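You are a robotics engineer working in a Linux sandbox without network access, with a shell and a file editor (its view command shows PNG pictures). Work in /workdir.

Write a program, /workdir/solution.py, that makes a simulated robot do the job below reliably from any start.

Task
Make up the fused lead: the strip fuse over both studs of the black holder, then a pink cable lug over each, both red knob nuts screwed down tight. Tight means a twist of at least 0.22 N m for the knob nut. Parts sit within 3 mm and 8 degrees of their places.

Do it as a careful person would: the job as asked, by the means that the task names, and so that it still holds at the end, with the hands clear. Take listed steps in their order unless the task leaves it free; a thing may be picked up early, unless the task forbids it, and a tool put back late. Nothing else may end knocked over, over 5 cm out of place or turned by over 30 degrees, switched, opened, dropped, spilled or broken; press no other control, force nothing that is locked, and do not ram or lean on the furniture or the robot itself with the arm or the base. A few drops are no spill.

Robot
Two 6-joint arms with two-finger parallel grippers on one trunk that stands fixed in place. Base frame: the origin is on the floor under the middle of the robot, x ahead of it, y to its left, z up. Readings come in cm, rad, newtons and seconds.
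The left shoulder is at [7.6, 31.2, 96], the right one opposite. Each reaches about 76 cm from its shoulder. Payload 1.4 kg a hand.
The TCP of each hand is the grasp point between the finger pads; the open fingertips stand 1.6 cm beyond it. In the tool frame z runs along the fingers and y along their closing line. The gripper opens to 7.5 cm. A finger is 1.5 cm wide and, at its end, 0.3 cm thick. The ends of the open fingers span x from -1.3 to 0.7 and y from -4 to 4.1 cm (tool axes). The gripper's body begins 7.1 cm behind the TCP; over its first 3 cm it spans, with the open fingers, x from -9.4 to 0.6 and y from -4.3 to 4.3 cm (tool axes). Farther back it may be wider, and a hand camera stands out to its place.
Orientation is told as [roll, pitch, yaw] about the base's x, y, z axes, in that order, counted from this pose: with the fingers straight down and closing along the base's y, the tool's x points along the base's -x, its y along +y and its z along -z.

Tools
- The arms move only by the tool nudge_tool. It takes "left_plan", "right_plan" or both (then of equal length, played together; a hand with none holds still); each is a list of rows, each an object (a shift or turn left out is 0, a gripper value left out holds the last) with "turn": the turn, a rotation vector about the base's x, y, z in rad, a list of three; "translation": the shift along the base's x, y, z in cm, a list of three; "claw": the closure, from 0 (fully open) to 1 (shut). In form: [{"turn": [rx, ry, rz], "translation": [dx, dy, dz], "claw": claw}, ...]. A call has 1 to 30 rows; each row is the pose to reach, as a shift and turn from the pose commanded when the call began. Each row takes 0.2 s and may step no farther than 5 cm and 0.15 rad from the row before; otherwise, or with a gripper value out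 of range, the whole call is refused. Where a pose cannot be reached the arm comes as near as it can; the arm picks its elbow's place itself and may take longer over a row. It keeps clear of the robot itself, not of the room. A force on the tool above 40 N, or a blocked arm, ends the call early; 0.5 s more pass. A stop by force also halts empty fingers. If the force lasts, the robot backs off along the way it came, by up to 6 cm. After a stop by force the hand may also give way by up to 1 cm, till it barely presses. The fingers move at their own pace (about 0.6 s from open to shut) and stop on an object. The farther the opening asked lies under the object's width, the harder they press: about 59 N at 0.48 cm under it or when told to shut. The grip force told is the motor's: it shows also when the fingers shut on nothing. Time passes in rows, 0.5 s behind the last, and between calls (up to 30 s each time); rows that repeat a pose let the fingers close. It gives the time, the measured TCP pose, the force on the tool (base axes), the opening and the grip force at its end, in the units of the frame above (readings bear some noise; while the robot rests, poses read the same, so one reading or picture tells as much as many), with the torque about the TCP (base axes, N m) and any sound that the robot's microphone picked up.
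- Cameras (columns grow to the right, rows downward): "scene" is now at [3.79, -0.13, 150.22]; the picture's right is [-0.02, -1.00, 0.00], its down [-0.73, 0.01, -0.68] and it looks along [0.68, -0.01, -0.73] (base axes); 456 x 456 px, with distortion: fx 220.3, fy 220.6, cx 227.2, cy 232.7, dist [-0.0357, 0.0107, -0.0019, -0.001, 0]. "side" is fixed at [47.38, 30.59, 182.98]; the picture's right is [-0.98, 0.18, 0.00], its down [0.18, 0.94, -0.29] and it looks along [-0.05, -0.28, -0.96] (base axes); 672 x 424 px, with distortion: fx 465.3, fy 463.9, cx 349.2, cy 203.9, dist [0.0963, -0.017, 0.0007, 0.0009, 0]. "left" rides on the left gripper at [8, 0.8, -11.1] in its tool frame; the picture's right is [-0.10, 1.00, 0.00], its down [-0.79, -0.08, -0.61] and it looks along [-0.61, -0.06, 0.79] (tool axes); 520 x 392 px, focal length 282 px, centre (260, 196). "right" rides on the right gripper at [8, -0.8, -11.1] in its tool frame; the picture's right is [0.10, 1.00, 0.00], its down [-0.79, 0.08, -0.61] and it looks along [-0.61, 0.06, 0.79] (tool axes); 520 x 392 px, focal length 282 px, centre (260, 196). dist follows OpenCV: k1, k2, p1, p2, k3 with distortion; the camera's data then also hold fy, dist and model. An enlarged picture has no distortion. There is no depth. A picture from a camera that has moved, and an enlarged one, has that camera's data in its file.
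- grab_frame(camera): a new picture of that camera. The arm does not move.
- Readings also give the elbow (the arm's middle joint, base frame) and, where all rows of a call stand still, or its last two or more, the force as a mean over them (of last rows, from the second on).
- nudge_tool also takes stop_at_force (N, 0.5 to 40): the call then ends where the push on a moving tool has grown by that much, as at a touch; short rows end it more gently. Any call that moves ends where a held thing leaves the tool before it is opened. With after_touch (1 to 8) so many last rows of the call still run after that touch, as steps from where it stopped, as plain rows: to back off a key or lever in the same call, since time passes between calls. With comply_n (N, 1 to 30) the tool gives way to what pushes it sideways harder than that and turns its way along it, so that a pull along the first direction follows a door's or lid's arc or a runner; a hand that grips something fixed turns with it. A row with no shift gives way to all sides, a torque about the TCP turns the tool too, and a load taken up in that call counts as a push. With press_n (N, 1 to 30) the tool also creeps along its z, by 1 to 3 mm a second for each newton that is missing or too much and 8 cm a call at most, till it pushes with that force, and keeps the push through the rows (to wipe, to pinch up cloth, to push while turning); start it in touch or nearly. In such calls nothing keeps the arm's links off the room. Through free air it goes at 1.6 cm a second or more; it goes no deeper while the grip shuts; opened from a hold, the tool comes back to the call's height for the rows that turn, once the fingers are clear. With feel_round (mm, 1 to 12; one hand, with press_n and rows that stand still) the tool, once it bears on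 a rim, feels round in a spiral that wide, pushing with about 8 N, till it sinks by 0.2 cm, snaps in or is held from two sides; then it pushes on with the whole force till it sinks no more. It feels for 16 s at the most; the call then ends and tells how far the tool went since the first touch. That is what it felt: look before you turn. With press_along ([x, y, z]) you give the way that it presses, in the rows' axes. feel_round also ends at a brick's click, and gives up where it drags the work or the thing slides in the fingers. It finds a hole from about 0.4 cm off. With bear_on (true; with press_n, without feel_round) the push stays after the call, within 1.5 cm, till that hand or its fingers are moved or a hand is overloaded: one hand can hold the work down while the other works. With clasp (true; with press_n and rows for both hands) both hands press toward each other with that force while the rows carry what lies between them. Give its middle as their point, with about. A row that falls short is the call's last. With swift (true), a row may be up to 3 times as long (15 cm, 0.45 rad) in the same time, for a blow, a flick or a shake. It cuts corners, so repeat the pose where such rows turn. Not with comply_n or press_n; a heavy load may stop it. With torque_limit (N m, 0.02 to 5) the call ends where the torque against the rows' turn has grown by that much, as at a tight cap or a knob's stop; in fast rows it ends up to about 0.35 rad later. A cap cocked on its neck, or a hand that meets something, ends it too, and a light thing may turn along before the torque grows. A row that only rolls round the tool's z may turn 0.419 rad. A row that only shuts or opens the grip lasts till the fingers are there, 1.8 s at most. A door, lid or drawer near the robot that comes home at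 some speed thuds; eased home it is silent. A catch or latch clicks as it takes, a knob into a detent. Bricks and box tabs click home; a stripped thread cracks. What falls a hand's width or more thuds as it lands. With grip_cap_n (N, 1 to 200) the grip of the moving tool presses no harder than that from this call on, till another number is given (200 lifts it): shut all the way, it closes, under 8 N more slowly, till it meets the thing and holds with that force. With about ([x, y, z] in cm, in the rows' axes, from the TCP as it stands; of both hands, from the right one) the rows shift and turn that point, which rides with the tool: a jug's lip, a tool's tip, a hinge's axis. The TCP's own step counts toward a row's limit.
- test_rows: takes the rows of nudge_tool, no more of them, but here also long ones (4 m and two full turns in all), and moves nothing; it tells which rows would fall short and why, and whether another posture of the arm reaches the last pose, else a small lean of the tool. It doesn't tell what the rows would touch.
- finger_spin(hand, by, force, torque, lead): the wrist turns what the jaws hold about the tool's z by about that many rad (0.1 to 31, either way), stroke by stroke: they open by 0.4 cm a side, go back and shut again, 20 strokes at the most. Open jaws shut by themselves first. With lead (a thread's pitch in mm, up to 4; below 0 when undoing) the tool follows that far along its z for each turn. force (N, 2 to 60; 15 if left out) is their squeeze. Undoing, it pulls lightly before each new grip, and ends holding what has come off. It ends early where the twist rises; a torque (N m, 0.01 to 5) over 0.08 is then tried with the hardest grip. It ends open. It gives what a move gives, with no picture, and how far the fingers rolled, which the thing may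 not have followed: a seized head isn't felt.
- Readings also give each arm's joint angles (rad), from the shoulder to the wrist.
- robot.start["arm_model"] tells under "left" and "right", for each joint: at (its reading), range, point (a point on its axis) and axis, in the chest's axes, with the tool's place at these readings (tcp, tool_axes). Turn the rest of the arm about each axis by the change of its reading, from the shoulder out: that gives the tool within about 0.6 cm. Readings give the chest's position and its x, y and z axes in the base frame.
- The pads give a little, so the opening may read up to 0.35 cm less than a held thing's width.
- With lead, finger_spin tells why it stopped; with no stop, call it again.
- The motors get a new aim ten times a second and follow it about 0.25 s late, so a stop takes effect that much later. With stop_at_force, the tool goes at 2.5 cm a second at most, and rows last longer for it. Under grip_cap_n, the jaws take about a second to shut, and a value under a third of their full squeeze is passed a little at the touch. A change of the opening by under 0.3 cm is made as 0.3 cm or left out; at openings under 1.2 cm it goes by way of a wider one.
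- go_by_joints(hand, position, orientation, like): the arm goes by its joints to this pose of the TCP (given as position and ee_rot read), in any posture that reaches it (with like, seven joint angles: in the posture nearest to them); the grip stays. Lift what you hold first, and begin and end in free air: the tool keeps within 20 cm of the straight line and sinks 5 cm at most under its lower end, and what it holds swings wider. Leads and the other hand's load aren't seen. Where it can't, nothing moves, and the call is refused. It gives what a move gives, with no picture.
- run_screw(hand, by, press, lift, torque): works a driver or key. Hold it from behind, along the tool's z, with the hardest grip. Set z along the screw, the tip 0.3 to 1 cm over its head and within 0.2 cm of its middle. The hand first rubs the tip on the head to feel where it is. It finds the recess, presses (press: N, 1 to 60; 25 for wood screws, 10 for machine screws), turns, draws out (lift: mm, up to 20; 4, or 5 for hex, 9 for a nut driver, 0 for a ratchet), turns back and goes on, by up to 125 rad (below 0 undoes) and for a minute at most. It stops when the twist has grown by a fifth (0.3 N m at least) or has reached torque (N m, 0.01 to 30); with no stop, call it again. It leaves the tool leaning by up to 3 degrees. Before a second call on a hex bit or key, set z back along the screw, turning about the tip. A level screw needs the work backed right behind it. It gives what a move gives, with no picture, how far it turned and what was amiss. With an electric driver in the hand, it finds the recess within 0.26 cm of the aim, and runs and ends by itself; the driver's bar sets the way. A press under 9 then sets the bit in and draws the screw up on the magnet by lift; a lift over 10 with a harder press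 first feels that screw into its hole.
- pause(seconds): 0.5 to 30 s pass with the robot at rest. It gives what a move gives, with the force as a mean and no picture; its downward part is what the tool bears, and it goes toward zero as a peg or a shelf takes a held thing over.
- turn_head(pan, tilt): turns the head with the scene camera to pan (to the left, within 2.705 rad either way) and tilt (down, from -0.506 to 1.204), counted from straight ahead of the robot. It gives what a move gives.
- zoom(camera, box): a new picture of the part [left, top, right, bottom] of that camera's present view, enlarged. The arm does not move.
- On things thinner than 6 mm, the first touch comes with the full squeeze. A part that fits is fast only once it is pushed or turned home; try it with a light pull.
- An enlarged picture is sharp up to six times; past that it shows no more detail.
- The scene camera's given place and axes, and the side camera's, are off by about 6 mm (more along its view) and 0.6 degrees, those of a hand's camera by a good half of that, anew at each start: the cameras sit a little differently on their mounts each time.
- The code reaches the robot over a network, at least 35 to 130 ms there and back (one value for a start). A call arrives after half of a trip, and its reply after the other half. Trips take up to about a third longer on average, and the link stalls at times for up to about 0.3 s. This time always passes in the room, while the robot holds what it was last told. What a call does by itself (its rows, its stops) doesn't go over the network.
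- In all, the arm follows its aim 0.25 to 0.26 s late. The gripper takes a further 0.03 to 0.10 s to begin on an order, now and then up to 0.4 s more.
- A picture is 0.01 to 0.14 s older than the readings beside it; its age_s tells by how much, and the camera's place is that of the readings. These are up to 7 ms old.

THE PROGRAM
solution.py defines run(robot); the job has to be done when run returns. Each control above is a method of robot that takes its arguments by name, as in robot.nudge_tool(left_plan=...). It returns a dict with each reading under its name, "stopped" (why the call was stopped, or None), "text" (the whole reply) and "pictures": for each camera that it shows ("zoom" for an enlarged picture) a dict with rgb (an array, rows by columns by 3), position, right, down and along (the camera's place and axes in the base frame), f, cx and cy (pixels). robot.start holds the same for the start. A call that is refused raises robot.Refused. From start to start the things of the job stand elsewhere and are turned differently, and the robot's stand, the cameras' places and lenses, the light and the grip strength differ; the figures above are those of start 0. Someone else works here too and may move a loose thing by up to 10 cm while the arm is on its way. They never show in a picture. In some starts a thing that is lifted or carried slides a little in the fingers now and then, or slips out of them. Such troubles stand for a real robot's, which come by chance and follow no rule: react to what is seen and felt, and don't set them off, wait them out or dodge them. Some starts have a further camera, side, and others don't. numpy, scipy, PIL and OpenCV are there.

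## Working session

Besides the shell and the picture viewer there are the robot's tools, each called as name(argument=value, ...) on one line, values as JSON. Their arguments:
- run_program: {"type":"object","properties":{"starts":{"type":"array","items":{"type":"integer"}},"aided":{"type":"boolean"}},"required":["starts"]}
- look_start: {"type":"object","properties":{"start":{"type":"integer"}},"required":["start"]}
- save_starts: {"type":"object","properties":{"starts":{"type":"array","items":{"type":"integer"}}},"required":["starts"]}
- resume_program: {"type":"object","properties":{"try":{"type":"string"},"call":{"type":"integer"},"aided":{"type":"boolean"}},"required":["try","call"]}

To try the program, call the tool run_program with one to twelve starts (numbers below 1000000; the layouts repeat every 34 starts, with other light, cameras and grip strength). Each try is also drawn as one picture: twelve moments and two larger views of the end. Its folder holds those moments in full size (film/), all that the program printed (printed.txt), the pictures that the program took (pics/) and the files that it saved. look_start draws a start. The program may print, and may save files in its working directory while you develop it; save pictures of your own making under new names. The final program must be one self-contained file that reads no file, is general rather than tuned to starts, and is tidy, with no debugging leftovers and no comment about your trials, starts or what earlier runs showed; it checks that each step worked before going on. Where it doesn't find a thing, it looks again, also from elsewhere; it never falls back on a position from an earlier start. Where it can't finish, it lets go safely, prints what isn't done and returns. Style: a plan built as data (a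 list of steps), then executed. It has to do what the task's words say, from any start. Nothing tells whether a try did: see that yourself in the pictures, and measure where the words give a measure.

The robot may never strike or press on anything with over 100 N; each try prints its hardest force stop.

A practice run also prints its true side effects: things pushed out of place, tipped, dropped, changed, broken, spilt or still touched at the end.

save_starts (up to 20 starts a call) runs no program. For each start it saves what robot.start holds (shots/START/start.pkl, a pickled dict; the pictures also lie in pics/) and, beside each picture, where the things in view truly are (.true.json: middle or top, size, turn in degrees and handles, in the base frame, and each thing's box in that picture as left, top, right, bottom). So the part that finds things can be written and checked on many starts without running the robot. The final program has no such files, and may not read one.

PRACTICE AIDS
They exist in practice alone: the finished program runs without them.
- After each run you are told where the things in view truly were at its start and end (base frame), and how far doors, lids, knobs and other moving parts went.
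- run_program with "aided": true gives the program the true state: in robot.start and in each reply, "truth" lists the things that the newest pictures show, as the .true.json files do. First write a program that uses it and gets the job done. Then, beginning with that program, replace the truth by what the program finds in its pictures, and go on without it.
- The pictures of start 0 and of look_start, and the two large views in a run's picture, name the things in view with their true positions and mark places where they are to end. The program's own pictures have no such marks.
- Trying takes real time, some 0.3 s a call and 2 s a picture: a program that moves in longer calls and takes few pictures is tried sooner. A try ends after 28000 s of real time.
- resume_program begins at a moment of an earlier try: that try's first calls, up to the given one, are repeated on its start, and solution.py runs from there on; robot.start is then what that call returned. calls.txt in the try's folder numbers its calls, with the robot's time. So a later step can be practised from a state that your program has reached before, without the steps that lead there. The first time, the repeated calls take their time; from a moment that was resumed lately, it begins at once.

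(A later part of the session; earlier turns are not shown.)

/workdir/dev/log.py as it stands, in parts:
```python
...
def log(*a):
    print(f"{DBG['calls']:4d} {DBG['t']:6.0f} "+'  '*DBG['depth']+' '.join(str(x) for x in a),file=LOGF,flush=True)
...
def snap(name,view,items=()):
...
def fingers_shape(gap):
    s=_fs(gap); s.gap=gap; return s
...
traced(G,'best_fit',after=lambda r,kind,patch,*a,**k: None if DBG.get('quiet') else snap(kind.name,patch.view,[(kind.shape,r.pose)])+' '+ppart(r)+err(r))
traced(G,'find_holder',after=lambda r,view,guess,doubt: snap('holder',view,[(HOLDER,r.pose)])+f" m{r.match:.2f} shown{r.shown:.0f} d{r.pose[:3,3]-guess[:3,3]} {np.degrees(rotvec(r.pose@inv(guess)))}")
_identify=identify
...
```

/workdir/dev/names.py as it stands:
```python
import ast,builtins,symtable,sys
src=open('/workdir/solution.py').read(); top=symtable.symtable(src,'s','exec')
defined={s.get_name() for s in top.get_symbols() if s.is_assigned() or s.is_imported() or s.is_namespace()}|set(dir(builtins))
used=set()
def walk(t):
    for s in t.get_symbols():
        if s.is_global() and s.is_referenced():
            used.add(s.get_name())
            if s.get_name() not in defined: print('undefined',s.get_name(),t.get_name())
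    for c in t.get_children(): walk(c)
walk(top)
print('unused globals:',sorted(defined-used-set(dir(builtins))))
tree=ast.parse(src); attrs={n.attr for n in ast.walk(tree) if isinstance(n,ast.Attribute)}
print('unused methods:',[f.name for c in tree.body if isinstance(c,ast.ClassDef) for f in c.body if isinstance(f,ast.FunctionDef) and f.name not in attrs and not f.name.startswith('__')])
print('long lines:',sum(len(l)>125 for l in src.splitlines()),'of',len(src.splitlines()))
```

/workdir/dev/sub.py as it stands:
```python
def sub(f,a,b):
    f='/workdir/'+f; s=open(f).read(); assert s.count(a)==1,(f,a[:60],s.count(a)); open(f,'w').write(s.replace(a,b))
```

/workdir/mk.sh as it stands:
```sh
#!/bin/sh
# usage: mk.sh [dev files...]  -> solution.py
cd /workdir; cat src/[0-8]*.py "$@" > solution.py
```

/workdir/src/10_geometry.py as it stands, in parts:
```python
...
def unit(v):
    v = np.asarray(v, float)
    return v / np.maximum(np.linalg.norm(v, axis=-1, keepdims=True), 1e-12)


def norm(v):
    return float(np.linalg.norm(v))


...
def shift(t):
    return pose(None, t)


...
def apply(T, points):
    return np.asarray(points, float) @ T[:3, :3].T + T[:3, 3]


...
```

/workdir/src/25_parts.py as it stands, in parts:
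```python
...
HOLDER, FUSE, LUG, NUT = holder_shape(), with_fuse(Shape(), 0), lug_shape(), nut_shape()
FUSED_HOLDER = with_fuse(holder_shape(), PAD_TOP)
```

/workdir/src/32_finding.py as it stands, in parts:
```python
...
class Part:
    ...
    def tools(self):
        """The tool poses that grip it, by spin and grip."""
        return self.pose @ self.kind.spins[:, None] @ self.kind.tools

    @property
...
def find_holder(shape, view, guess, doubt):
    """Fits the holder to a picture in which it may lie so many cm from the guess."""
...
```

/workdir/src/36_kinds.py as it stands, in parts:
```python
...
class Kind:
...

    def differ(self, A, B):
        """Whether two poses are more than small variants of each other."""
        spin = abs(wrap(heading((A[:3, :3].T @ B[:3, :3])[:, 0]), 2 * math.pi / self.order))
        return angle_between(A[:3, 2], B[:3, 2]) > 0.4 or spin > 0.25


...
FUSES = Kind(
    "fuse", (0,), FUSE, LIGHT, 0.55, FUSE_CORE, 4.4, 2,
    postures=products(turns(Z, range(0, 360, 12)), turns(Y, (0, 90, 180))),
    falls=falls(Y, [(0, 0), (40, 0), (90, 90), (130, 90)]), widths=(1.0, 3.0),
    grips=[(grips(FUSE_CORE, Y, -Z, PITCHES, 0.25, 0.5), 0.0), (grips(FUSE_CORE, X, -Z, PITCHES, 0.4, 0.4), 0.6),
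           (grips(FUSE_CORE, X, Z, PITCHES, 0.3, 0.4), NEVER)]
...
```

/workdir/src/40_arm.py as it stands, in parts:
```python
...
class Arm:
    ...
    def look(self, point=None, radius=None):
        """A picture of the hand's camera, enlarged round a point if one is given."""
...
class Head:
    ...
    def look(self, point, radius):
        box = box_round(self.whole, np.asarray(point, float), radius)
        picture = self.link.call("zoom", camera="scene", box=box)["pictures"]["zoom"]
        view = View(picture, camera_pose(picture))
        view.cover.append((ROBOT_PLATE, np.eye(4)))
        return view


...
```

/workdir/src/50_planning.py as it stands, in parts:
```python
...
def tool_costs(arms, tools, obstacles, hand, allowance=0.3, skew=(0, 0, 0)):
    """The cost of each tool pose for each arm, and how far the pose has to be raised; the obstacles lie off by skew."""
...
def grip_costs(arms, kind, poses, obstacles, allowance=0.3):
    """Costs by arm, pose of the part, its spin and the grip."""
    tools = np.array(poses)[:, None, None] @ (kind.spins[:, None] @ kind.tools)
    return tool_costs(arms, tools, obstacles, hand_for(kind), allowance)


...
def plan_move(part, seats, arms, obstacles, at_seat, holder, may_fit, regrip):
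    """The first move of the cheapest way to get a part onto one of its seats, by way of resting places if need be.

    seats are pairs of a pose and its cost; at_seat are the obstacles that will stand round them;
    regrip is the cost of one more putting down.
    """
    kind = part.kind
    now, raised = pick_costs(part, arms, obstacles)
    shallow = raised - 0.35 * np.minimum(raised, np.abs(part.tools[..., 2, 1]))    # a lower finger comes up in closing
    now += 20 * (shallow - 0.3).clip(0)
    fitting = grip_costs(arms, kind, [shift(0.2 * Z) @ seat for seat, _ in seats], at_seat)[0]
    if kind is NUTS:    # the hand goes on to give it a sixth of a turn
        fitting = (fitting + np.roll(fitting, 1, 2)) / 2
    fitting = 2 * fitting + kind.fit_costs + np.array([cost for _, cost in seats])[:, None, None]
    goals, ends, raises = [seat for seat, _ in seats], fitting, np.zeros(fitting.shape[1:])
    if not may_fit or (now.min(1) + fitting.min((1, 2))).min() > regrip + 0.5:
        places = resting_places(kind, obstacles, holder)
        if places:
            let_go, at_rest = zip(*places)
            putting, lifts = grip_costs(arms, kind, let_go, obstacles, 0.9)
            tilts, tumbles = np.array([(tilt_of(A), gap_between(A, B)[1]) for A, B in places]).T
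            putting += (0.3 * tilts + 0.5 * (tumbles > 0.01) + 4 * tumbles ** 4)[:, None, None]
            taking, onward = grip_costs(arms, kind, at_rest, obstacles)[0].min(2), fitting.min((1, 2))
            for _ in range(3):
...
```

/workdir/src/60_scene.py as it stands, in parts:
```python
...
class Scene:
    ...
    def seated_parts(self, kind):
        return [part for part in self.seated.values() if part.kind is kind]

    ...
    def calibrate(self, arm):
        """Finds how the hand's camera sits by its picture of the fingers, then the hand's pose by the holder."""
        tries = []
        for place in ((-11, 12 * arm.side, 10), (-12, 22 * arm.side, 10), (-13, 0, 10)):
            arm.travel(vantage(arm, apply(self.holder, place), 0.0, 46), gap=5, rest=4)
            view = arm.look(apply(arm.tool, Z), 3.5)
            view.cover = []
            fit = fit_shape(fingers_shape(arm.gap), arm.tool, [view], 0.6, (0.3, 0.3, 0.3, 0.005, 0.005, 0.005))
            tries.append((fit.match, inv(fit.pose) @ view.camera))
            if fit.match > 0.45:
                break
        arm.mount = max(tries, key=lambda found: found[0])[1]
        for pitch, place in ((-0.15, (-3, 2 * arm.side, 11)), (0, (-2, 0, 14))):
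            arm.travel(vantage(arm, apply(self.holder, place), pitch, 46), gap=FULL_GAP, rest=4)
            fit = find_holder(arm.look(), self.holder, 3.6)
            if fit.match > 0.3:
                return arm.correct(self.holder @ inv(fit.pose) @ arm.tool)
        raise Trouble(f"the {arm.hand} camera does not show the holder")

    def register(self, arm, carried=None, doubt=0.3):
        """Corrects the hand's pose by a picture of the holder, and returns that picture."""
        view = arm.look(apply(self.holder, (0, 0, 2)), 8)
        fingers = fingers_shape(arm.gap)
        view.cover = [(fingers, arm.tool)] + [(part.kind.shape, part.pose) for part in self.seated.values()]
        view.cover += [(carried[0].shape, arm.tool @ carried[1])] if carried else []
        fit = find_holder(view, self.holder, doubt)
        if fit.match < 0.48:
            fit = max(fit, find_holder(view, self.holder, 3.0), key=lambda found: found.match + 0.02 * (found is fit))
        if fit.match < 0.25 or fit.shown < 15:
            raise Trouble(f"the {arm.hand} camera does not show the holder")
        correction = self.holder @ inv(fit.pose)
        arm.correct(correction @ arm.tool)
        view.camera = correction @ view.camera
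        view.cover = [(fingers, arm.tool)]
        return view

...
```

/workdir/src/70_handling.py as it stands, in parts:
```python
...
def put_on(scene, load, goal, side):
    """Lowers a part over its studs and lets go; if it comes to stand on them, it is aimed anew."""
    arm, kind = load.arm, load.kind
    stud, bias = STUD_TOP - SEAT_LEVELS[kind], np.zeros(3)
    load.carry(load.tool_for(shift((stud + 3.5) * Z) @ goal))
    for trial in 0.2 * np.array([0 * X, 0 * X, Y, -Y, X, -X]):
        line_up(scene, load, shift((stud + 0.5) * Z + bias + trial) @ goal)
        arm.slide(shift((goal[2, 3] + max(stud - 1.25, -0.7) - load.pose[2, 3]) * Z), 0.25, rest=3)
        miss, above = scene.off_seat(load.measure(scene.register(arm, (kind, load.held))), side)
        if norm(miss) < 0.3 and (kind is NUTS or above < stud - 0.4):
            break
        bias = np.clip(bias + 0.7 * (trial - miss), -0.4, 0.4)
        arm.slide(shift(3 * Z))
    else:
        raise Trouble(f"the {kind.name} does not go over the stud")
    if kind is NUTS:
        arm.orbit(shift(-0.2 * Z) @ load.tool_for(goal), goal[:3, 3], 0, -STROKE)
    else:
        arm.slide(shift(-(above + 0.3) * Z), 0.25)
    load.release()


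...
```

View /workdir/dev/m1.png

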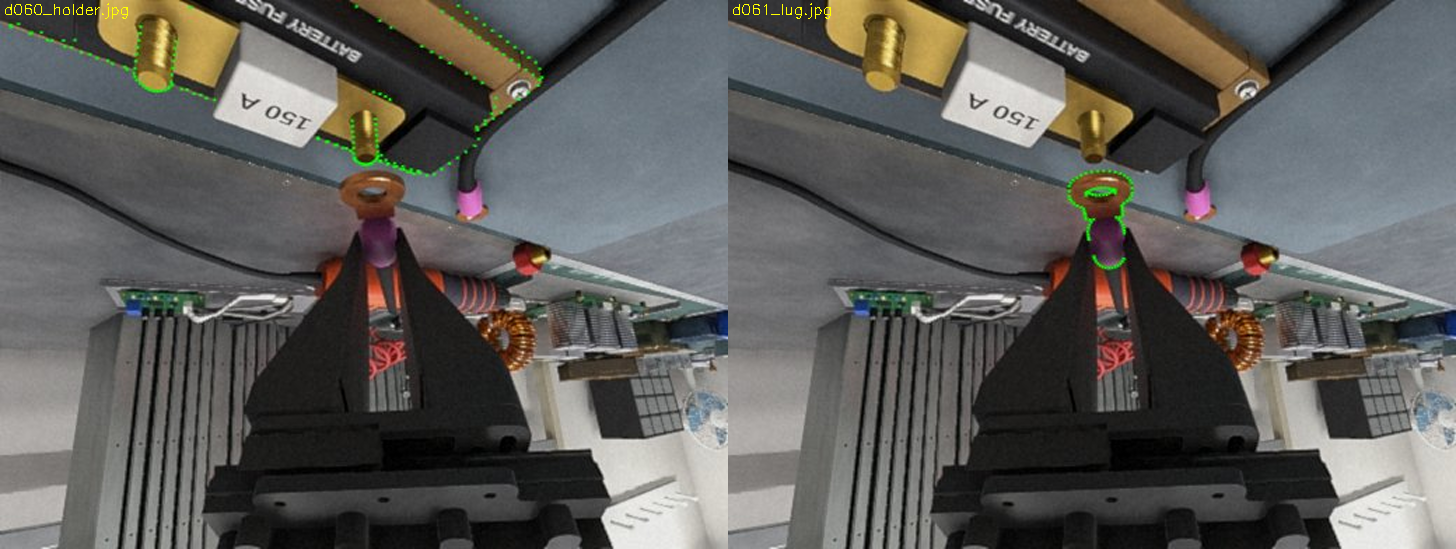

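```bash
cd /workdir && python3 - <<'E'
import sys,re; sys.path.insert(0,'dev')
from sub import sub
sub('src/60_scene.py',"find_holder(arm.look(), self.holder, 3.6)","find_holder(HOLDER, arm.look(), self.holder, 3.6)")
sub('src/60_scene.py','''        view = arm.look(apply(self.holder, (0, 0, 2)), 8)
        fingers = fingers_shape(arm.gap)
        view.cover = [(fingers, arm.tool)] + [(part.kind.shape, part.pose) for part in self.seated.values()]
        view.cover += [(carried[0].shape, arm.tool @ carried[1])] if carried else []
        fit = find_holder(view, self.holder, doubt)
        if fit.match < 0.48:
            fit = max(fit, find_holder(view, self.holder, 3.0), key=lambda found: found.match + 0.02 * (found is fit))
''','''        view = arm.look(apply(self.holder, (0, 0, 2)), 9)
        fingers, shape = fingers_shape(arm.gap), FUSED_HOLDER if self.seated_parts(FUSES) else HOLDER
        view.cover = [(part.kind.shape, part.pose) for part in self.seated.values() if part.kind is not FUSES]
        view.cover += [(fingers, arm.tool)] + ([(carried[0].shape, arm.tool @ carried[1])] if carried else [])
        fit = find_holder(shape, view, self.holder, doubt)
        if fit.match < 0.48:
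            other = find_holder(shape, view, self.holder, 3.0)
            fit = other if other.match > fit.match + 0.02 else fit
''')
sub('src/70_handling.py','''    for trial in 0.2 * np.array([0 * X, 0 * X, Y, -Y, X, -X]):
''','''    sight = unit((goal - arm.tool @ arm.mount)[:3, 3] * (1, 1, 0))    # a picture tells least of this direction
    for trial in np.outer((0, 0, 0.22, -0.22, 0.42, -0.42), sight):
''')
sub('src/70_handling.py',"if norm(miss) < 0.3 and (kind","if norm(miss - trial) < 0.3 and (kind")
sub('src/50_planning.py','''    fitting = 2 * fitting + kind.fit_costs + np.array([cost for _, cost in seats])[:, None, None]
    goals, ends, raises = [seat for seat, _ in seats], fitting, np.zeros(fitting.shape[1:])
''','''    sights = kind.tools_for(goals)[..., :2, :3] @ unit(arms[0].mount[:3, 3] * (1, 0, 1))    # a flat one is poor for aiming
    fitting = (2 * fitting + 4 * (np.linalg.norm(sights, axis=-1) - 0.7).clip(0) + kind.fit_costs
               + np.array([cost for _, cost in seats])[:, None, None])
    ends, raises = fitting, np.zeros(fitting.shape[1:])
''')
sub('src/50_planning.py','''    kind = part.kind
    now, raised''','''    kind, goals = part.kind, [seat for seat, _ in seats]
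    now, raised''')
sub('src/50_planning.py',"[shift(0.2 * Z) @ seat for seat, _ in seats]","shift(0.2 * Z) @ goals")
sub('src/50_planning.py','''    tools = np.array(poses)[:, None, None] @ (kind.spins[:, None] @ kind.tools)
    return tool_costs(arms, tools, obstacles''','''    return tool_costs(arms, kind.tools_for(poses), obstacles''')
sub('src/32_finding.py','''        """The tool poses that grip it, by spin and grip."""
        return self.pose @ self.kind.spins[:, None] @ self.kind.tools
''','''        return self.kind.tools_for(self.pose)
''')
sub('src/36_kinds.py','''    def differ(''','''    def tools_for(self, poses):
        """The tool poses that grip a part at one pose or many, by spin and grip."""
        return np.array(poses)[..., None, None, :, :] @ (self.spins[:, None] @ self.tools)

    def differ(''')
sub('dev/log.py',"after=lambda r,view,guess,doubt: snap('holder',view,[(HOLDER,r.pose)])","after=lambda r,shape,view,guess,doubt: snap('holder',view,[(shape,r.pose)])")
E
./mk.sh && python3 dev/names.py; cd dev; python3 t5.py 82 101 73 | sed -E 's/\/room[0-9.]+//g'; cd ..; ./mk.sh dev/log.py
```

```text
unused globals: ['BUSH_CORE', 'run']
unused methods: []
long lines: 0 of 2135
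== 73 [42. -8.]
  lug -1 | lug [ 23. -15.] t35 right lean11/side11/cam -> [ 34. -20.] tilt20 lean4/side-4/body c7.2 r0.4 0.8s
== 82 [38. -3.]
  lug 1 | lug [20. -4.] t2 left lean12/side-12/cam -> [30. -3.] tilt0 lean12/side-12/body c3.1 r0.0 1.7s
  lug -1 | lug [48. 22.] t122 left lean39/side-38/cam -> [ 30. -11.] tilt46 lean39/side38/cam c13.9 r0.6 0.6s
  lug -1 | lug [ 30. -11.] t46 right lean10/side10/body -> [ 27. -11.] tilt20 lean16/side-16/body c3.5 r0.0 0.6s
== 101 [37. -3.]
  lug -1 | lug [47. -9.] t135 left lean20/side15/cam -> [29. 13.] tilt114 lean12/side-6/cam c13.1 r0.1 0.9s
  lug -1 | lug [29. 13.] t114 right lean36/side-30/cam -> [29.  5.] tilt46 lean42/side38/cam c9.7 r0.4 0.8s
  lug -1 | lug [29.  5.] t46 left lean29/side22/cam -> FIT y-40 tilt0 lean31/side-24/cam c3.3 r0.0 0.8s
```

run_program(starts=[252,271,267,250,243,246,256,239,248,262,238,240], aided=true)

```text
start 252: the program ran to its end; ended at 1260 s after 565 calls; force stops 0; side effects: none; picture: runs/040_start252/film.png
truly, at the start (base frame, cm): strip fuse middle [39.5, -22.0, 80.9], turned -90.0 degrees; crimped ring lug middle [47.9, 22.7, 78.7], turned -90.0 degrees; crimped ring lug middle [20.4, -6.2, 80.0], turned 92.0 degrees; knob nut middle [30.7, -17.3, 80.6], turned -20.0 degrees; knob nut middle [29.5, 16.1, 80.6], turned -106.0 degrees; short power cable middle [19.9, 4.8, 79.9]; fused lead pallet middle [32.0, -3.0, 79.1], turned -90.0 degrees; strip fuse holder middle [37.5, -3.0, 81.3], turned -90.0 degrees; short power cable middle [48.0, 11.7, 78.5]; electric screwdriver middle [56.5, 18.8, 80.2], turned -83.0 degrees; screwdriver trigger middle [58.1, 23.7, 80.2], turned to -0.0 degrees (shut 0.0, open 6.0); torque ring middle [55.0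, 28.8, 80.2], turned to -0.0 degrees (shut -60.0, open 60.0); screwdriver bit middle [54.5, 32.9, 80.2], turned to -0.0 degrees (shut 0.0, open 360.0)
truly, at the end (base frame, cm): strip fuse middle [37.5, -3.0, 82.2], turned -92.0 degrees; crimped ring lug middle [37.5, -7.8, 82.5], turned -90.0 degrees; crimped ring lug middle [37.5, 1.7, 82.5], turned 91.0 degrees; knob nut middle [37.5, 0.1, 83.4], turned -63.0 degrees; knob nut middle [37.5, -6.0, 83.4], turned -141.0 degrees
truly, parts that move: screwdriver trigger turns from 0 (shut) to 6 (open) degrees: -0 at the start, -0 to -0 on the way, -0 at the end; torque ring turns from -60 (shut) to 60 (open) degrees: -0 at the start, -0 to -0 on the way, -0 at the end; screwdriver bit turns from 0 (shut) to 360 (open) degrees: -0 at the start, -0 to -0 on the way, -0 at the end; air screwdriver bit turns from 0 (shut) to 360 (open) degrees: -0 at the start, -0 to -0 on the way, -0 at the end; direction switch slides from 0 (shut) to 9 (open) mm: 0 at the start, 0 to 0 on the way, 0 at the end
The fused lead is made up.
[calls 565 time 1258 real 2353]

start 271: the program ran to its end; ended at 1462 s after 658 calls; force stops 0; side effects: none; picture: runs/040_start271/film.png
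truly, at the start (base frame, cm): strip fuse middle [39.5, -22.0, 80.9], turned -90.0 degrees; crimped ring lug middle [30.0, 23.5, 80.0], turned -68.0 degrees; crimped ring lug middle [47.6, -7.9, 78.6], turned -108.0 degrees; knob nut middle [29.0, -15.8, 80.6], turned 100.0 degrees; knob nut middle [35.7, 8.1, 80.6], turned 46.0 degrees; short power cable middle [33.0, 13.0, 80.2]; strip fuse holder middle [37.5, -3.0, 81.3], turned -90.0 degrees; fused lead pallet middle [32.0, -3.0, 79.1], turned -90.0 degrees; short power cable middle [44.3, -18.4, 79.8]; direction switch middle [56.1, 19.1, 82.6], slid to 0.0 (shut 0.0, open 0.9); electric screwdriver middle [56.5, 18.8, 80.2], turned -83.0 degrees; torque ring middle [55.0, 28.8, 80.2], turned to -0.0 degrees (shut -60.0, open 60.0); screwdriver trigger middle [58.1, 23.7, 80.2], turned to -0.0 degrees (shut 0.0, open 6.0); screwdriver cord middle [63.6, -21.8, 78.5]; screwdriver bit middle [54.5, 32.9, 80.2], turned to -0.0 degrees (shut 0.0, open 360.0)
truly, at the end (base frame, cm): strip fuse middle [37.5, -3.0, 82.2], turned -92.0 degrees; crimped ring lug middle [37.5, 1.8, 82.5], turned 93.0 degrees; crimped ring lug middle [37.5, -7.8, 82.5], turned -92.0 degrees; knob nut middle [37.5, -6.0, 83.4], turned -29.0 degrees; knob nut middle [37.5, 0.0, 83.4], turned 41.0 degrees
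truly, parts that move: direction switch slides from 0 (shut) to 9 (open) mm: 0 at the start, 0 to 0 on the way, 0 at the end; torque ring turns from -60 (shut) to 60 (open) degrees: -0 at the start, -0 to -0 on the way, -0 at the end; screwdriver trigger turns from 0 (shut) to 6 (open) degrees: -0 at the start, -0 to -0 on the way, -0 at the end; screwdriver bit turns from 0 (shut) to 360 (open) degrees: -0 at the start, -0 to -0 on the way, -0 at the end; air screwdriver bit turns from 0 (shut) to 360 (open) degrees: -0 at the start, -0 to -0 on the way, -0 at the end
The fused lead is made up.
[calls 658 time 1459 real 2761]

start 267: the program ran to its end; ended at 1567 s after 766 calls; force stops 0; side effects: none; picture: runs/040_start267/film.png
truly, at the start (base frame, cm): strip fuse middle [39.5, -32.0, 80.9], turned -90.0 degrees; crimped ring lug middle [26.3, -19.0, 80.0], turned 47.0 degrees; crimped ring lug middle [33.9, -37.9, 80.1], turned -63.0 degrees; knob nut middle [43.9, -4.8, 80.6], turned -112.0 degrees; knob nut middle [32.9, 12.4, 80.6], turned -88.0 degrees; short power cable middle [33.9, -11.3, 81.5]; fused lead pallet middle [32.0, -13.0, 79.1], turned -90.0 degrees; strip fuse holder middle [37.5, -13.0, 81.3], turned -90.0 degrees; short power cable middle [39.0, -47.7, 79.3]; screwdriver bit middle [54.5, 22.9, 80.2], turned to -0.0 degrees (shut 0.0, open 360.0); torque ring middle [55.0, 18.8, 80.2], turned to -0.0 degrees (shut -60.0, open 60.0); power board middle [59.9, 42.5, 82.0], turned -87.0 degrees; direction switch middle [56.1, 9.1, 82.6], slid to 0.0 (shut 0.0, open 0.9); aluminium chassis plate middle [62.0, 40.5, 82.7], turned -87.0 degrees; air screwdriver bit middle [60.5, 20.1, 78.8], turned to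 -0.0 degrees (shut 0.0, open 360.0); electric screwdriver middle [56.5, 8.8, 80.2], turned -83.0 degrees
truly, at the end (base frame, cm): strip fuse middle [37.5, -13.0, 82.2], turned 88.0 degrees; crimped ring lug middle [37.5, -17.8, 82.5], turned -90.0 degrees; crimped ring lug middle [37.7, -8.3, 82.5], turned 86.0 degrees; knob nut middle [37.5, -9.9, 83.4], turned -151.0 degrees; knob nut middle [37.5, -16.0, 83.4], turned -141.0 degrees; short power cable middle [37.3, -28.7, 82.5]
truly, parts that move: screwdriver bit turns from 0 (shut) to 360 (open) degrees: -0 at the start, -0 to -0 on the way, 0 at the end; torque ring turns from -60 (shut) to 60 (open) degrees: -0 at the start, -0 to -0 on the way, -0 at the end; direction switch slides from 0 (shut) to 9 (open) mm: 0 at the start, 0 to 0 on the way, 0 at the end; air screwdriver bit turns from 0 (shut) to 360 (open) degrees: -0 at the start, -0 to -0 on the way, -0 at the end; screwdriver trigger turns from 0 (shut) to 6 (open) degrees: -0 at the start, -0 to -0 on the way, -0 at the end; air screwdriver lever turns from 0 (shut) to 6 (open) degrees: -0 at the start, -0 to -0 on the way, -0 at the end
Trying to put the fuse over both studs: the right arm was stopped: stopped in row 5 (right hand): the held thing left the tool; the commanded pose is now the measured one.
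The fused lead is made up.
[calls 766 time 1565 real 2916]

start 250: the program ran to its end; ended at 1297 s after 615 calls; force stops 0; side effects: none; picture: runs/040_start250/film.png
truly, at the start (base frame, cm): strip fuse middle [39.5, -27.0, 80.9], turned -90.0 degrees; crimped ring lug middle [25.7, 0.4, 80.7], turned -11.0 degrees; crimped ring lug middle [33.3, -30.0, 80.0], turned -39.0 degrees; knob nut middle [41.3, 14.0, 80.6], turned 93.0 degrees; knob nut middle [30.4, -8.1, 80.6], turned -71.0 degrees; short power cable middle [41.9, -36.9, 79.9]; strip fuse holder middle [37.5, -8.0, 81.3], turned -90.0 degrees; fused lead pallet middle [32.0, -8.0, 79.1], turned -90.0 degrees; screwdriver bit middle [54.5, 27.9, 80.2], turned to -0.0 degrees (shut 0.0, open 360.0); torque ring middle [55.0, 23.8, 80.2], turned to -0.0 degrees (shut -60.0, open 60.0); short power cable middle [36.3, 1.3, 80.5]; direction switch middle [56.1, 14.1, 82.6], slid to 0.0 (shut 0.0, open 0.9); screwdriver trigger middle [58.1, 18.7, 80.2], turned to -0.0 degrees (shut 0.0, open 6.0); electric screwdriver middle [56.5, 13.8, 80.2], turned -83.0 degrees; air screwdriver bit middle [60.5, 25.1, 78.8], turned to -0.0 degrees (shut 0.0, open 360.0); power board middle [59.6, 47.2, 82.2], turned -87.0 degrees
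truly, at the end (base frame, cm): strip fuse middle [37.5, -7.9, 82.2], turned -90.0 degrees; crimped ring lug middle [37.4, -12.7, 82.5], turned -90.0 degrees; crimped ring lug middle [37.6, -3.2, 82.5], turned 89.0 degrees; knob nut middle [37.5, -11.0, 83.4], turned 102.0 degrees; knob nut middle [37.5, -4.9, 83.4], turned 55.0 degrees
truly, parts that move: screwdriver bit turns from 0 (shut) to 360 (open) degrees: -0 at the start, -0 to -0 on the way, 0 at the end; torque ring turns from -60 (shut) to 60 (open) degrees: -0 at the start, -0 to -0 on the way, -0 at the end; direction switch slides from 0 (shut) to 9 (open) mm: 0 at the start, 0 to 0 on the way, 0 at the end; screwdriver trigger turns from 0 (shut) to 6 (open) degrees: -0 at the start, -0 to -0 on the way, -0 at the end; air screwdriver bit turns from 0 (shut) to 360 (open) degrees: -0 at the start, -0 to -0 on the way, -0 at the end
The fused lead is made up.
[calls 615 time 1294 real 2563]

start 243: the program ran to its end; ended at 1400 s after 638 calls; force stops 0; side effects: none; picture: runs/040_start243/film.png
truly, at the start (base frame, cm): strip fuse middle [44.5, -27.0, 80.9], turned -90.0 degrees; crimped ring lug middle [22.9, -13.7, 79.6], turned -65.0 degrees; crimped ring lug middle [35.1, -7.3, 80.0], turned 89.0 degrees; knob nut middle [38.0, 11.1, 80.6], turned 46.0 degrees; knob nut middle [30.7, -0.1, 80.6], turned -122.0 degrees; short power cable middle [27.7, -23.7, 79.8]; short power cable middle [35.2, 3.7, 79.9]; fused lead pallet middle [37.0, -8.0, 79.1], turned -90.0 degrees; strip fuse holder middle [42.5, -8.0, 81.3], turned -90.0 degrees; direction switch middle [61.1, 14.1, 82.6], slid to 0.0 (shut 0.0, open 0.9); electric screwdriver middle [61.5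, 13.8, 80.2], turned -83.0 degrees; torque ring middle [60.0, 23.8, 80.2], turned to -0.0 degrees (shut -60.0, open 60.0); screwdriver trigger middle [63.1, 18.7, 80.2], turned to -0.0 degrees (shut 0.0, open 6.0); screwdriver bit middle [59.5, 27.9, 80.2], turned to -0.0 degrees (shut 0.0, open 360.0)
truly, at the end (base frame, cm): strip fuse middle [42.5, -8.0, 82.2], turned 89.0 degrees; crimped ring lug middle [42.5, -12.7, 82.5], turned -91.0 degrees; crimped ring lug middle [42.5, -3.2, 82.5], turned 91.0 degrees; knob nut middle [42.5, -11.0, 83.4], turned -167.0 degrees; knob nut middle [42.5, -4.9, 83.4], turned 89.0 degrees
truly, parts that move: direction switch slides from 0 (shut) to 9 (open) mm: 0 at the start, 0 to 0 on the way, 0 at the end; torque ring turns from -60 (shut) to 60 (open) degrees: -0 at the start, -0 to -0 on the way, -0 at the end; screwdriver trigger turns from 0 (shut) to 6 (open) degrees: -0 at the start, -0 to -0 on the way, -0 at the end; screwdriver bit turns from 0 (shut) to 360 (open) degrees: -0 at the start, -0 to -0 on the way, -0 at the end; air screwdriver bit turns from 0 (shut) to 360 (open) degrees: -0 at the start, -0 to -0 on the way, -0 at the end
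The fused lead is made up.
[calls 638 time 1397 real 2546]

start 246: the program ran to its end; ended at 1435 s after 660 calls; force stops 0; side effects: none; picture: runs/040_start246/film.png
truly, at the start (base frame, cm): strip fuse middle [44.5, -17.0, 80.9], turned -90.0 degrees; crimped ring lug middle [25.1, 2.8, 80.1], turned 29.0 degrees; crimped ring lug middle [50.2, 24.1, 80.0], turned 150.0 degrees; knob nut middle [36.9, 26.9, 80.6], turned 136.0 degrees; knob nut middle [30.6, 18.7, 80.6], turned 52.0 degrees; short power cable middle [40.6, 29.5, 79.9]; fused lead pallet middle [37.0, 2.0, 79.1], turned -90.0 degrees; short power cable middle [30.7, 10.6, 79.9]; strip fuse holder middle [42.5, 2.0, 81.3], turned -90.0 degrees; torque ring middle [60.0, 33.8, 80.2], turned to -0.0 degrees (shut -60.0, open 60.0); electric screwdriver middle [61.5, 23.8, 80.2], turned -83.0 degrees; screwdriver bit middle [59.5, 37.9, 80.2], turned to -0.0 degrees (shut 0.0, open 360.0); screwdriver trigger middle [63.1, 28.7, 80.2], turned to -0.0 degrees (shut 0.0, open 6.0); air screwdriver bit middle [65.5, 35.1, 78.8], turned to -0.0 degrees (shut 0.0, open 360.0)
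truly, at the end (base frame, cm): strip fuse middle [42.5, 2.0, 82.2], turned -92.0 degrees; crimped ring lug middle [42.5, 6.8, 82.5], turned 88.0 degrees; crimped ring lug middle [42.5, -2.7, 82.5], turned -91.0 degrees; knob nut middle [42.5, -1.0, 83.4], turned 119.0 degrees; knob nut middle [42.5, 5.1, 83.4], turned -106.0 degrees
truly, parts that move: torque ring turns from -60 (shut) to 60 (open) degrees: -0 at the start, -0 to -0 on the way, -0 at the end; screwdriver bit turns from 0 (shut) to 360 (open) degrees: -0 at the start, -0 to -0 on the way, -0 at the end; screwdriver trigger turns from 0 (shut) to 6 (open) degrees: -0 at the start, -0 to -0 on the way, -0 at the end; air screwdriver bit turns from 0 (shut) to 360 (open) degrees: -0 at the start, -0 to -0 on the way, -0 at the end; direction switch slides from 0 (shut) to 9 (open) mm: 0 at the start, 0 to 0 on the way, 0 at the end
The fused lead is made up.
[calls 660 time 1433 real 2695]

start 256: the program ran to its end; ended at 1443 s after 620 calls; force stops 0; side effects: none; picture: runs/040_start256/film.png
truly, at the start (base frame, cm): strip fuse middle [39.5, -17.0, 80.9], turned -90.0 degrees; crimped ring lug middle [30.3, 2.0, 80.1], turned 55.0 degrees; crimped ring lug middle [33.2, 27.6, 80.2], turned 126.0 degrees; knob nut middle [31.8, -6.0, 80.6], turned -85.0 degrees; knob nut middle [25.5, 15.0, 80.6], turned -16.0 degrees; short power cable middle [30.1, 10.4, 79.9]; fused lead pallet middle [32.0, 2.0, 79.1], turned -90.0 degrees; strip fuse holder middle [37.5, 2.0, 81.3], turned -90.0 degrees; short power cable middle [26.7, 36.5, 79.2]; direction switch middle [56.1, 24.1, 82.6], slid to 0.0 (shut 0.0, open 0.9); electric screwdriver middle [56.5, 23.8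, 80.2], turned -83.0 degrees; torque ring middle [55.0, 33.8, 80.2], turned to -0.0 degrees (shut -60.0, open 60.0); screwdriver bit middle [54.5, 37.9, 80.2], turned to -0.0 degrees (shut 0.0, open 360.0); air screwdriver bit middle [60.5, 35.1, 78.8], turned to -0.0 degrees (shut 0.0, open 360.0); screwdriver cord middle [63.6, -16.8, 78.5]
truly, at the end (base frame, cm): strip fuse middle [37.5, 2.0, 82.2], turned -92.0 degrees; crimped ring lug middle [37.5, 6.8, 82.5], turned 89.0 degrees; crimped ring lug middle [37.5, -2.8, 82.5], turned -90.0 degrees; knob nut middle [37.5, -1.0, 83.4], turned 56.0 degrees; knob nut middle [37.5, 5.1, 83.4], turned -109.0 degrees
truly, parts that move: direction switch slides from 0 (shut) to 9 (open) mm: 0 at the start, 0 to 0 on the way, 0 at the end; torque ring turns from -60 (shut) to 60 (open) degrees: -0 at the start, -0 to -0 on the way, -0 at the end; screwdriver bit turns from 0 (shut) to 360 (open) degrees: -0 at the start, -0 to -0 on the way, -0 at the end; air screwdriver bit turns from 0 (shut) to 360 (open) degrees: -0 at the start, -0 to -0 on the way, -0 at the end
The fused lead is made up.
[calls 620 time 1439 real 2676]

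start 239: the program ran to its end; ended at 1463 s after 694 calls; force stops 0; side effects: none; picture: runs/040_start239/film.png
truly, at the start (base frame, cm): strip fuse middle [44.5, -27.0, 80.9], turned -90.0 degrees; crimped ring lug middle [39.4, 12.6, 80.0], turned 71.0 degrees; crimped ring lug middle [47.2, 6.0, 80.0], turned -128.0 degrees; knob nut middle [22.6, -8.5, 79.3], turned 94.0 degrees; knob nut middle [51.5, 18.9, 79.3], turned -93.0 degrees; fused lead pallet middle [37.0, -8.0, 79.1], turned -90.0 degrees; short power cable middle [43.1, 23.0, 79.8]; short power cable middle [38.1, 1.2, 79.9]; strip fuse holder middle [42.5, -8.0, 81.3], turned -90.0 degrees; electric screwdriver middle [61.5, 13.8, 80.2], turned -83.0 degrees; torque ring middle [60.0, 23.8, 80.2], turned to -0.0 degrees (shut -60.0, open 60.0); screwdriver bit middle [59.5, 27.9, 80.2], turned to -0.0 degrees (shut 0.0, open 360.0); screwdriver trigger middle [63.1, 18.7, 80.2], turned to -0.0 degrees (shut 0.0, open 6.0); air screwdriver bit middle [65.5, 25.1, 78.8], turned to -0.0 degrees (shut 0.0, open 360.0)
truly, at the end (base frame, cm): strip fuse middle [42.5, -7.9, 82.2], turned -90.0 degrees; crimped ring lug middle [42.5, -3.2, 82.5], turned 90.0 degrees; crimped ring lug middle [42.4, -12.8, 82.5], turned -92.0 degrees; knob nut middle [42.5, -11.0, 83.4], turned -26.0 degrees; knob nut middle [42.5, -4.9, 83.4], turned -17.0 degrees
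truly, parts that move: torque ring turns from -60 (shut) to 60 (open) degrees: -0 at the start, -0 to -0 on the way, -0 at the end; screwdriver bit turns from 0 (shut) to 360 (open) degrees: -0 at the start, -0 to -0 on the way, 0 at the end; screwdriver trigger turns from 0 (shut) to 6 (open) degrees: -0 at the start, -0 to -0 on the way, -0 at the end; air screwdriver bit turns from 0 (shut) to 360 (open) degrees: -0 at the start, -0 to -0 on the way, -0 at the end; direction switch slides from 0 (shut) to 9 (open) mm: 0 at the start, 0 to 0 on the way, 0 at the end
Trying to start a nut on the right stud: the nut is not to be seen between the fingers.
The fused lead is made up.
[calls 694 time 1460 real 2615]

start 248: the program ran to its end; ended at 1461 s after 671 calls; force stops 0; side effects: none; picture: runs/040_start248/film.png
truly, at the start (base frame, cm): strip fuse middle [39.5, -22.0, 80.9], turned -90.0 degrees; crimped ring lug middle [27.7, -4.4, 80.1], turned -2.0 degrees; crimped ring lug middle [42.9, 10.0, 80.0], turned 113.0 degrees; knob nut middle [17.5, -10.8, 79.3], turned 95.0 degrees; knob nut middle [29.7, 11.9, 80.6], turned 153.0 degrees; short power cable middle [32.7, -10.8, 79.9]; short power cable middle [38.5, 20.1, 79.9]; strip fuse holder middle [37.5, -3.0, 81.3], turned -90.0 degrees; fused lead pallet middle [32.0, -3.0, 79.1], turned -90.0 degrees; screwdriver bit middle [54.5, 32.9, 80.2], turned to -0.0 degrees (shut 0.0, open 360.0); torque ring middle [55.0, 28.8, 80.2], turned to -0.0 degrees (shut -60.0, open 60.0); power board middle [59.9, 52.5, 82.0], turned -87.0 degrees; aluminium chassis plate middle [62.0, 50.5, 82.7], turned -87.0 degrees; screwdriver cord middle [63.6, -21.8, 78.5]; air screwdriver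 bit middle [60.5, 30.1, 78.8], turned to -0.0 degrees (shut 0.0, open 360.0); direction switch middle [56.1, 19.1, 82.6], slid to 0.0 (shut 0.0, open 0.9)
truly, at the end (base frame, cm): strip fuse middle [37.4, -2.9, 82.2], turned -90.0 degrees; crimped ring lug middle [37.5, 1.8, 82.5], turned 93.0 degrees; crimped ring lug middle [37.6, -7.8, 82.5], turned -87.0 degrees; knob nut middle [37.5, -6.0, 83.4], turned -4.0 degrees; knob nut middle [37.5, 0.1, 83.4], turned 73.0 degrees
truly, parts that move: screwdriver bit turns from 0 (shut) to 360 (open) degrees: -0 at the start, -0 to -0 on the way, -0 at the end; torque ring turns from -60 (shut) to 60 (open) degrees: -0 at the start, -0 to -0 on the way, -0 at the end; air screwdriver bit turns from 0 (shut) to 360 (open) degrees: -0 at the start, -0 to -0 on the way, -0 at the end; direction switch slides from 0 (shut) to 9 (open) mm: 0 at the start, 0 to 0 on the way, 0 at the end; screwdriver trigger turns from 0 (shut) to 6 (open) degrees: -0 at the start, -0 to -0 on the way, -0 at the end
Trying to put a lug over the left stud: the left arm was stopped: stopped in row 5 (left hand): the held thing left the tool; the commanded pose is now the measured one.
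The fused lead is made up.
[calls 671 time 1459 real 2548]

start 262: the program ran to its end; ended at 1319 s after 591 calls; force stops 0; side effects: none; picture: runs/040_start262/film.png
truly, at the start (base frame, cm): strip fuse middle [44.5, -17.0, 80.9], turned -90.0 degrees; crimped ring lug middle [36.7, 3.0, 80.0], turned 90.0 degrees; crimped ring lug middle [32.9, -16.2, 80.0], turned 30.0 degrees; knob nut middle [39.3, 20.5, 80.6], turned -43.0 degrees; knob nut middle [27.1, 5.3, 80.6], turned 32.0 degrees; short power cable middle [36.8, 14.0, 79.9]; short power cable middle [42.4, -10.6, 79.9]; fused lead pallet middle [37.0, 2.0, 79.1], turned -90.0 degrees; strip fuse holder middle [42.5, 2.0, 81.3], turned -90.0 degrees; direction switch middle [61.1, 24.1, 82.6], slid to 0.0 (shut 0.0, open 0.9); electric screwdriver middle [61.5, 23.8, 80.2], turned -83.0 degrees; torque ring middle [60.0, 33.8, 80.2], turned to -0.0 degrees (shut -60.0, open 60.0); screwdriver bit middle [59.5, 37.9, 80.2], turned to -0.0 degrees (shut 0.0, open 360.0); screwdriver cord middle [68.6, -16.8, 78.5]
truly, at the end (base frame, cm): strip fuse middle [42.5, 2.0, 82.2], turned -92.0 degrees; crimped ring lug middle [42.5, 6.8, 82.5], turned 90.0 degrees; crimped ring lug middle [42.6, -2.8, 82.5], turned -90.0 degrees; knob nut middle [42.5, 5.1, 83.4], turned 41.0 degrees; knob nut middle [42.5, -1.0, 83.4], turned -90.0 degrees
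truly, parts that move: direction switch slides from 0 (shut) to 9 (open) mm: 0 at the start, 0 to 0 on the way, 0 at the end; torque ring turns from -60 (shut) to 60 (open) degrees: -0 at the start, -0 to -0 on the way, -0 at the end; screwdriver bit turns from 0 (shut) to 360 (open) degrees: -0 at the start, -0 to -0 on the way, -0 at the end; air screwdriver bit turns from 0 (shut) to 360 (open) degrees: -0 at the start, -0 to -0 on the way, -0 at the end
The fused lead is made up.
[calls 591 time 1317 real 2386]

start 238: the program ran to its end; ended at 1442 s after 670 calls; force stops 0; side effects: none; picture: runs/040_start238/film.png
truly, at the start (base frame, cm): strip fuse middle [54.5, -22.0, 80.9], turned -90.0 degrees; crimped ring lug middle [38.1, -7.9, 80.0], turned -91.0 degrees; crimped ring lug middle [49.1, 17.7, 80.0], turned 128.0 degrees; knob nut middle [59.8, 31.5, 79.2], turned 141.0 degrees; knob nut middle [39.0, 9.7, 80.6], turned 112.0 degrees; short power cable middle [37.9, -19.0, 79.9]; short power cable middle [42.3, 26.4, 79.9]; fused lead pallet middle [47.0, -3.0, 79.1], turned -90.0 degrees; strip fuse holder middle [52.5, -3.0, 81.3], turned -90.0 degrees
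truly, at the end (base frame, cm): strip fuse middle [52.5, -3.0, 82.2], turned -92.0 degrees; crimped ring lug middle [52.5, 1.8, 82.5], turned 92.0 degrees; crimped ring lug middle [52.5, -7.9, 82.5], turned -91.0 degrees; knob nut middle [52.5, -6.1, 83.4], turned -150.0 degrees; knob nut middle [52.5, 0.0, 83.4], turned 160.0 degrees
truly, parts that move: direction switch slides from 0 (shut) to 9 (open) mm: 0 at the start, 0 to 0 on the way, 0 at the end; torque ring turns from -60 (shut) to 60 (open) degrees: -0 at the start, -0 to -0 on the way, -0 at the end; screwdriver trigger turns from 0 (shut) to 6 (open) degrees: -0 at the start, -0 to -0 on the way, -0 at the end; screwdriver bit turns from 0 (shut) to 360 (open) degrees: -0 at the start, -0 to -0 on the way, 0 at the end; air screwdriver bit turns from 0 (shut) to 360 (open) degrees: -0 at the start, -0 to -0 on the way, -0 at the end
The fused lead is made up.
[calls 670 time 1439 real 2647]

start 240: the program ran to its end; ended at 1480 s after 696 calls; force stops 0; side effects: none; picture: runs/040_start240/film.png
truly, at the start (base frame, cm): strip fuse middle [54.5, -22.0, 80.9], turned -90.0 degrees; crimped ring lug middle [39.4, 15.1, 80.0], turned 35.0 degrees; crimped ring lug middle [38.7, -12.2, 80.2], turned 144.0 degrees; knob nut middle [49.9, 11.4, 80.6], turned 149.0 degrees; knob nut middle [61.5, -11.5, 79.3], turned -91.0 degrees; short power cable middle [29.8, -5.8, 79.2]; fused lead pallet middle [47.0, -3.0, 79.1], turned -90.0 degrees; strip fuse holder middle [52.5, -3.0, 81.3], turned -90.0 degrees; short power cable middle [48.5, 21.4, 79.9]
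truly, at the end (base frame, cm): strip fuse middle [52.6, -3.0, 82.2], turned -90.0 degrees; crimped ring lug middle [52.5, -7.8, 82.5], turned -87.0 degrees; crimped ring lug middle [52.5, 1.8, 82.5], turned 88.0 degrees; knob nut middle [52.5, 0.0, 83.4], turned -140.0 degrees; knob nut middle [52.5, -6.1, 83.4], turned 101.0 degrees
truly, parts that move: direction switch slides from 0 (shut) to 9 (open) mm: 0 at the start, 0 to 0 on the way, 0 at the end; torque ring turns from -60 (shut) to 60 (open) degrees: -0 at the start, -0 to -0 on the way, -0 at the end; screwdriver trigger turns from 0 (shut) to 6 (open) degrees: -0 at the start, -0 to -0 on the way, -0 at the end; screwdriver bit turns from 0 (shut) to 360 (open) degrees: -0 at the start, -0 to -0 on the way, -0 at the end; air screwdriver bit turns from 0 (shut) to 360 (open) degrees: -0 at the start, -0 to -0 on the way, -0 at the end
The fused lead is made up.
[calls 696 time 1477 real 2382]
```

```bash
cd /workdir && cp -r src bak/src_040 && ./mk.sh && python3 dev/names.py; wc -l solution.py; grep -n -i -E "debug|trial|start [0-9]|earlier|TODO|open\(|pickle|imwrite|truth" solution.py
```

```text
unused globals: ['BUSH_CORE', 'run']
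unused methods: []
long lines: 0 of 2135
2135 solution.py
1708:    for trial in np.outer((0, 0, 0.22, -0.22, 0.42, -0.42), sight):
1709:        line_up(scene, load, shift((stud + 0.5) * Z + bias + trial) @ goal)
1712:        if norm(miss - trial) < 0.3 and (kind is NUTS or above < stud - 0.4):
1714:        bias = np.clip(bias + 0.7 * (trial - miss), -0.4, 0.4)
1831:    def move_open(self, angle):
1840:        self.move_open(0.0)
1859:            self.move_open(-STROKE)
2115:PATIENCE = 16    # attempts at a step; one that fails as an earlier one did counts for more
```

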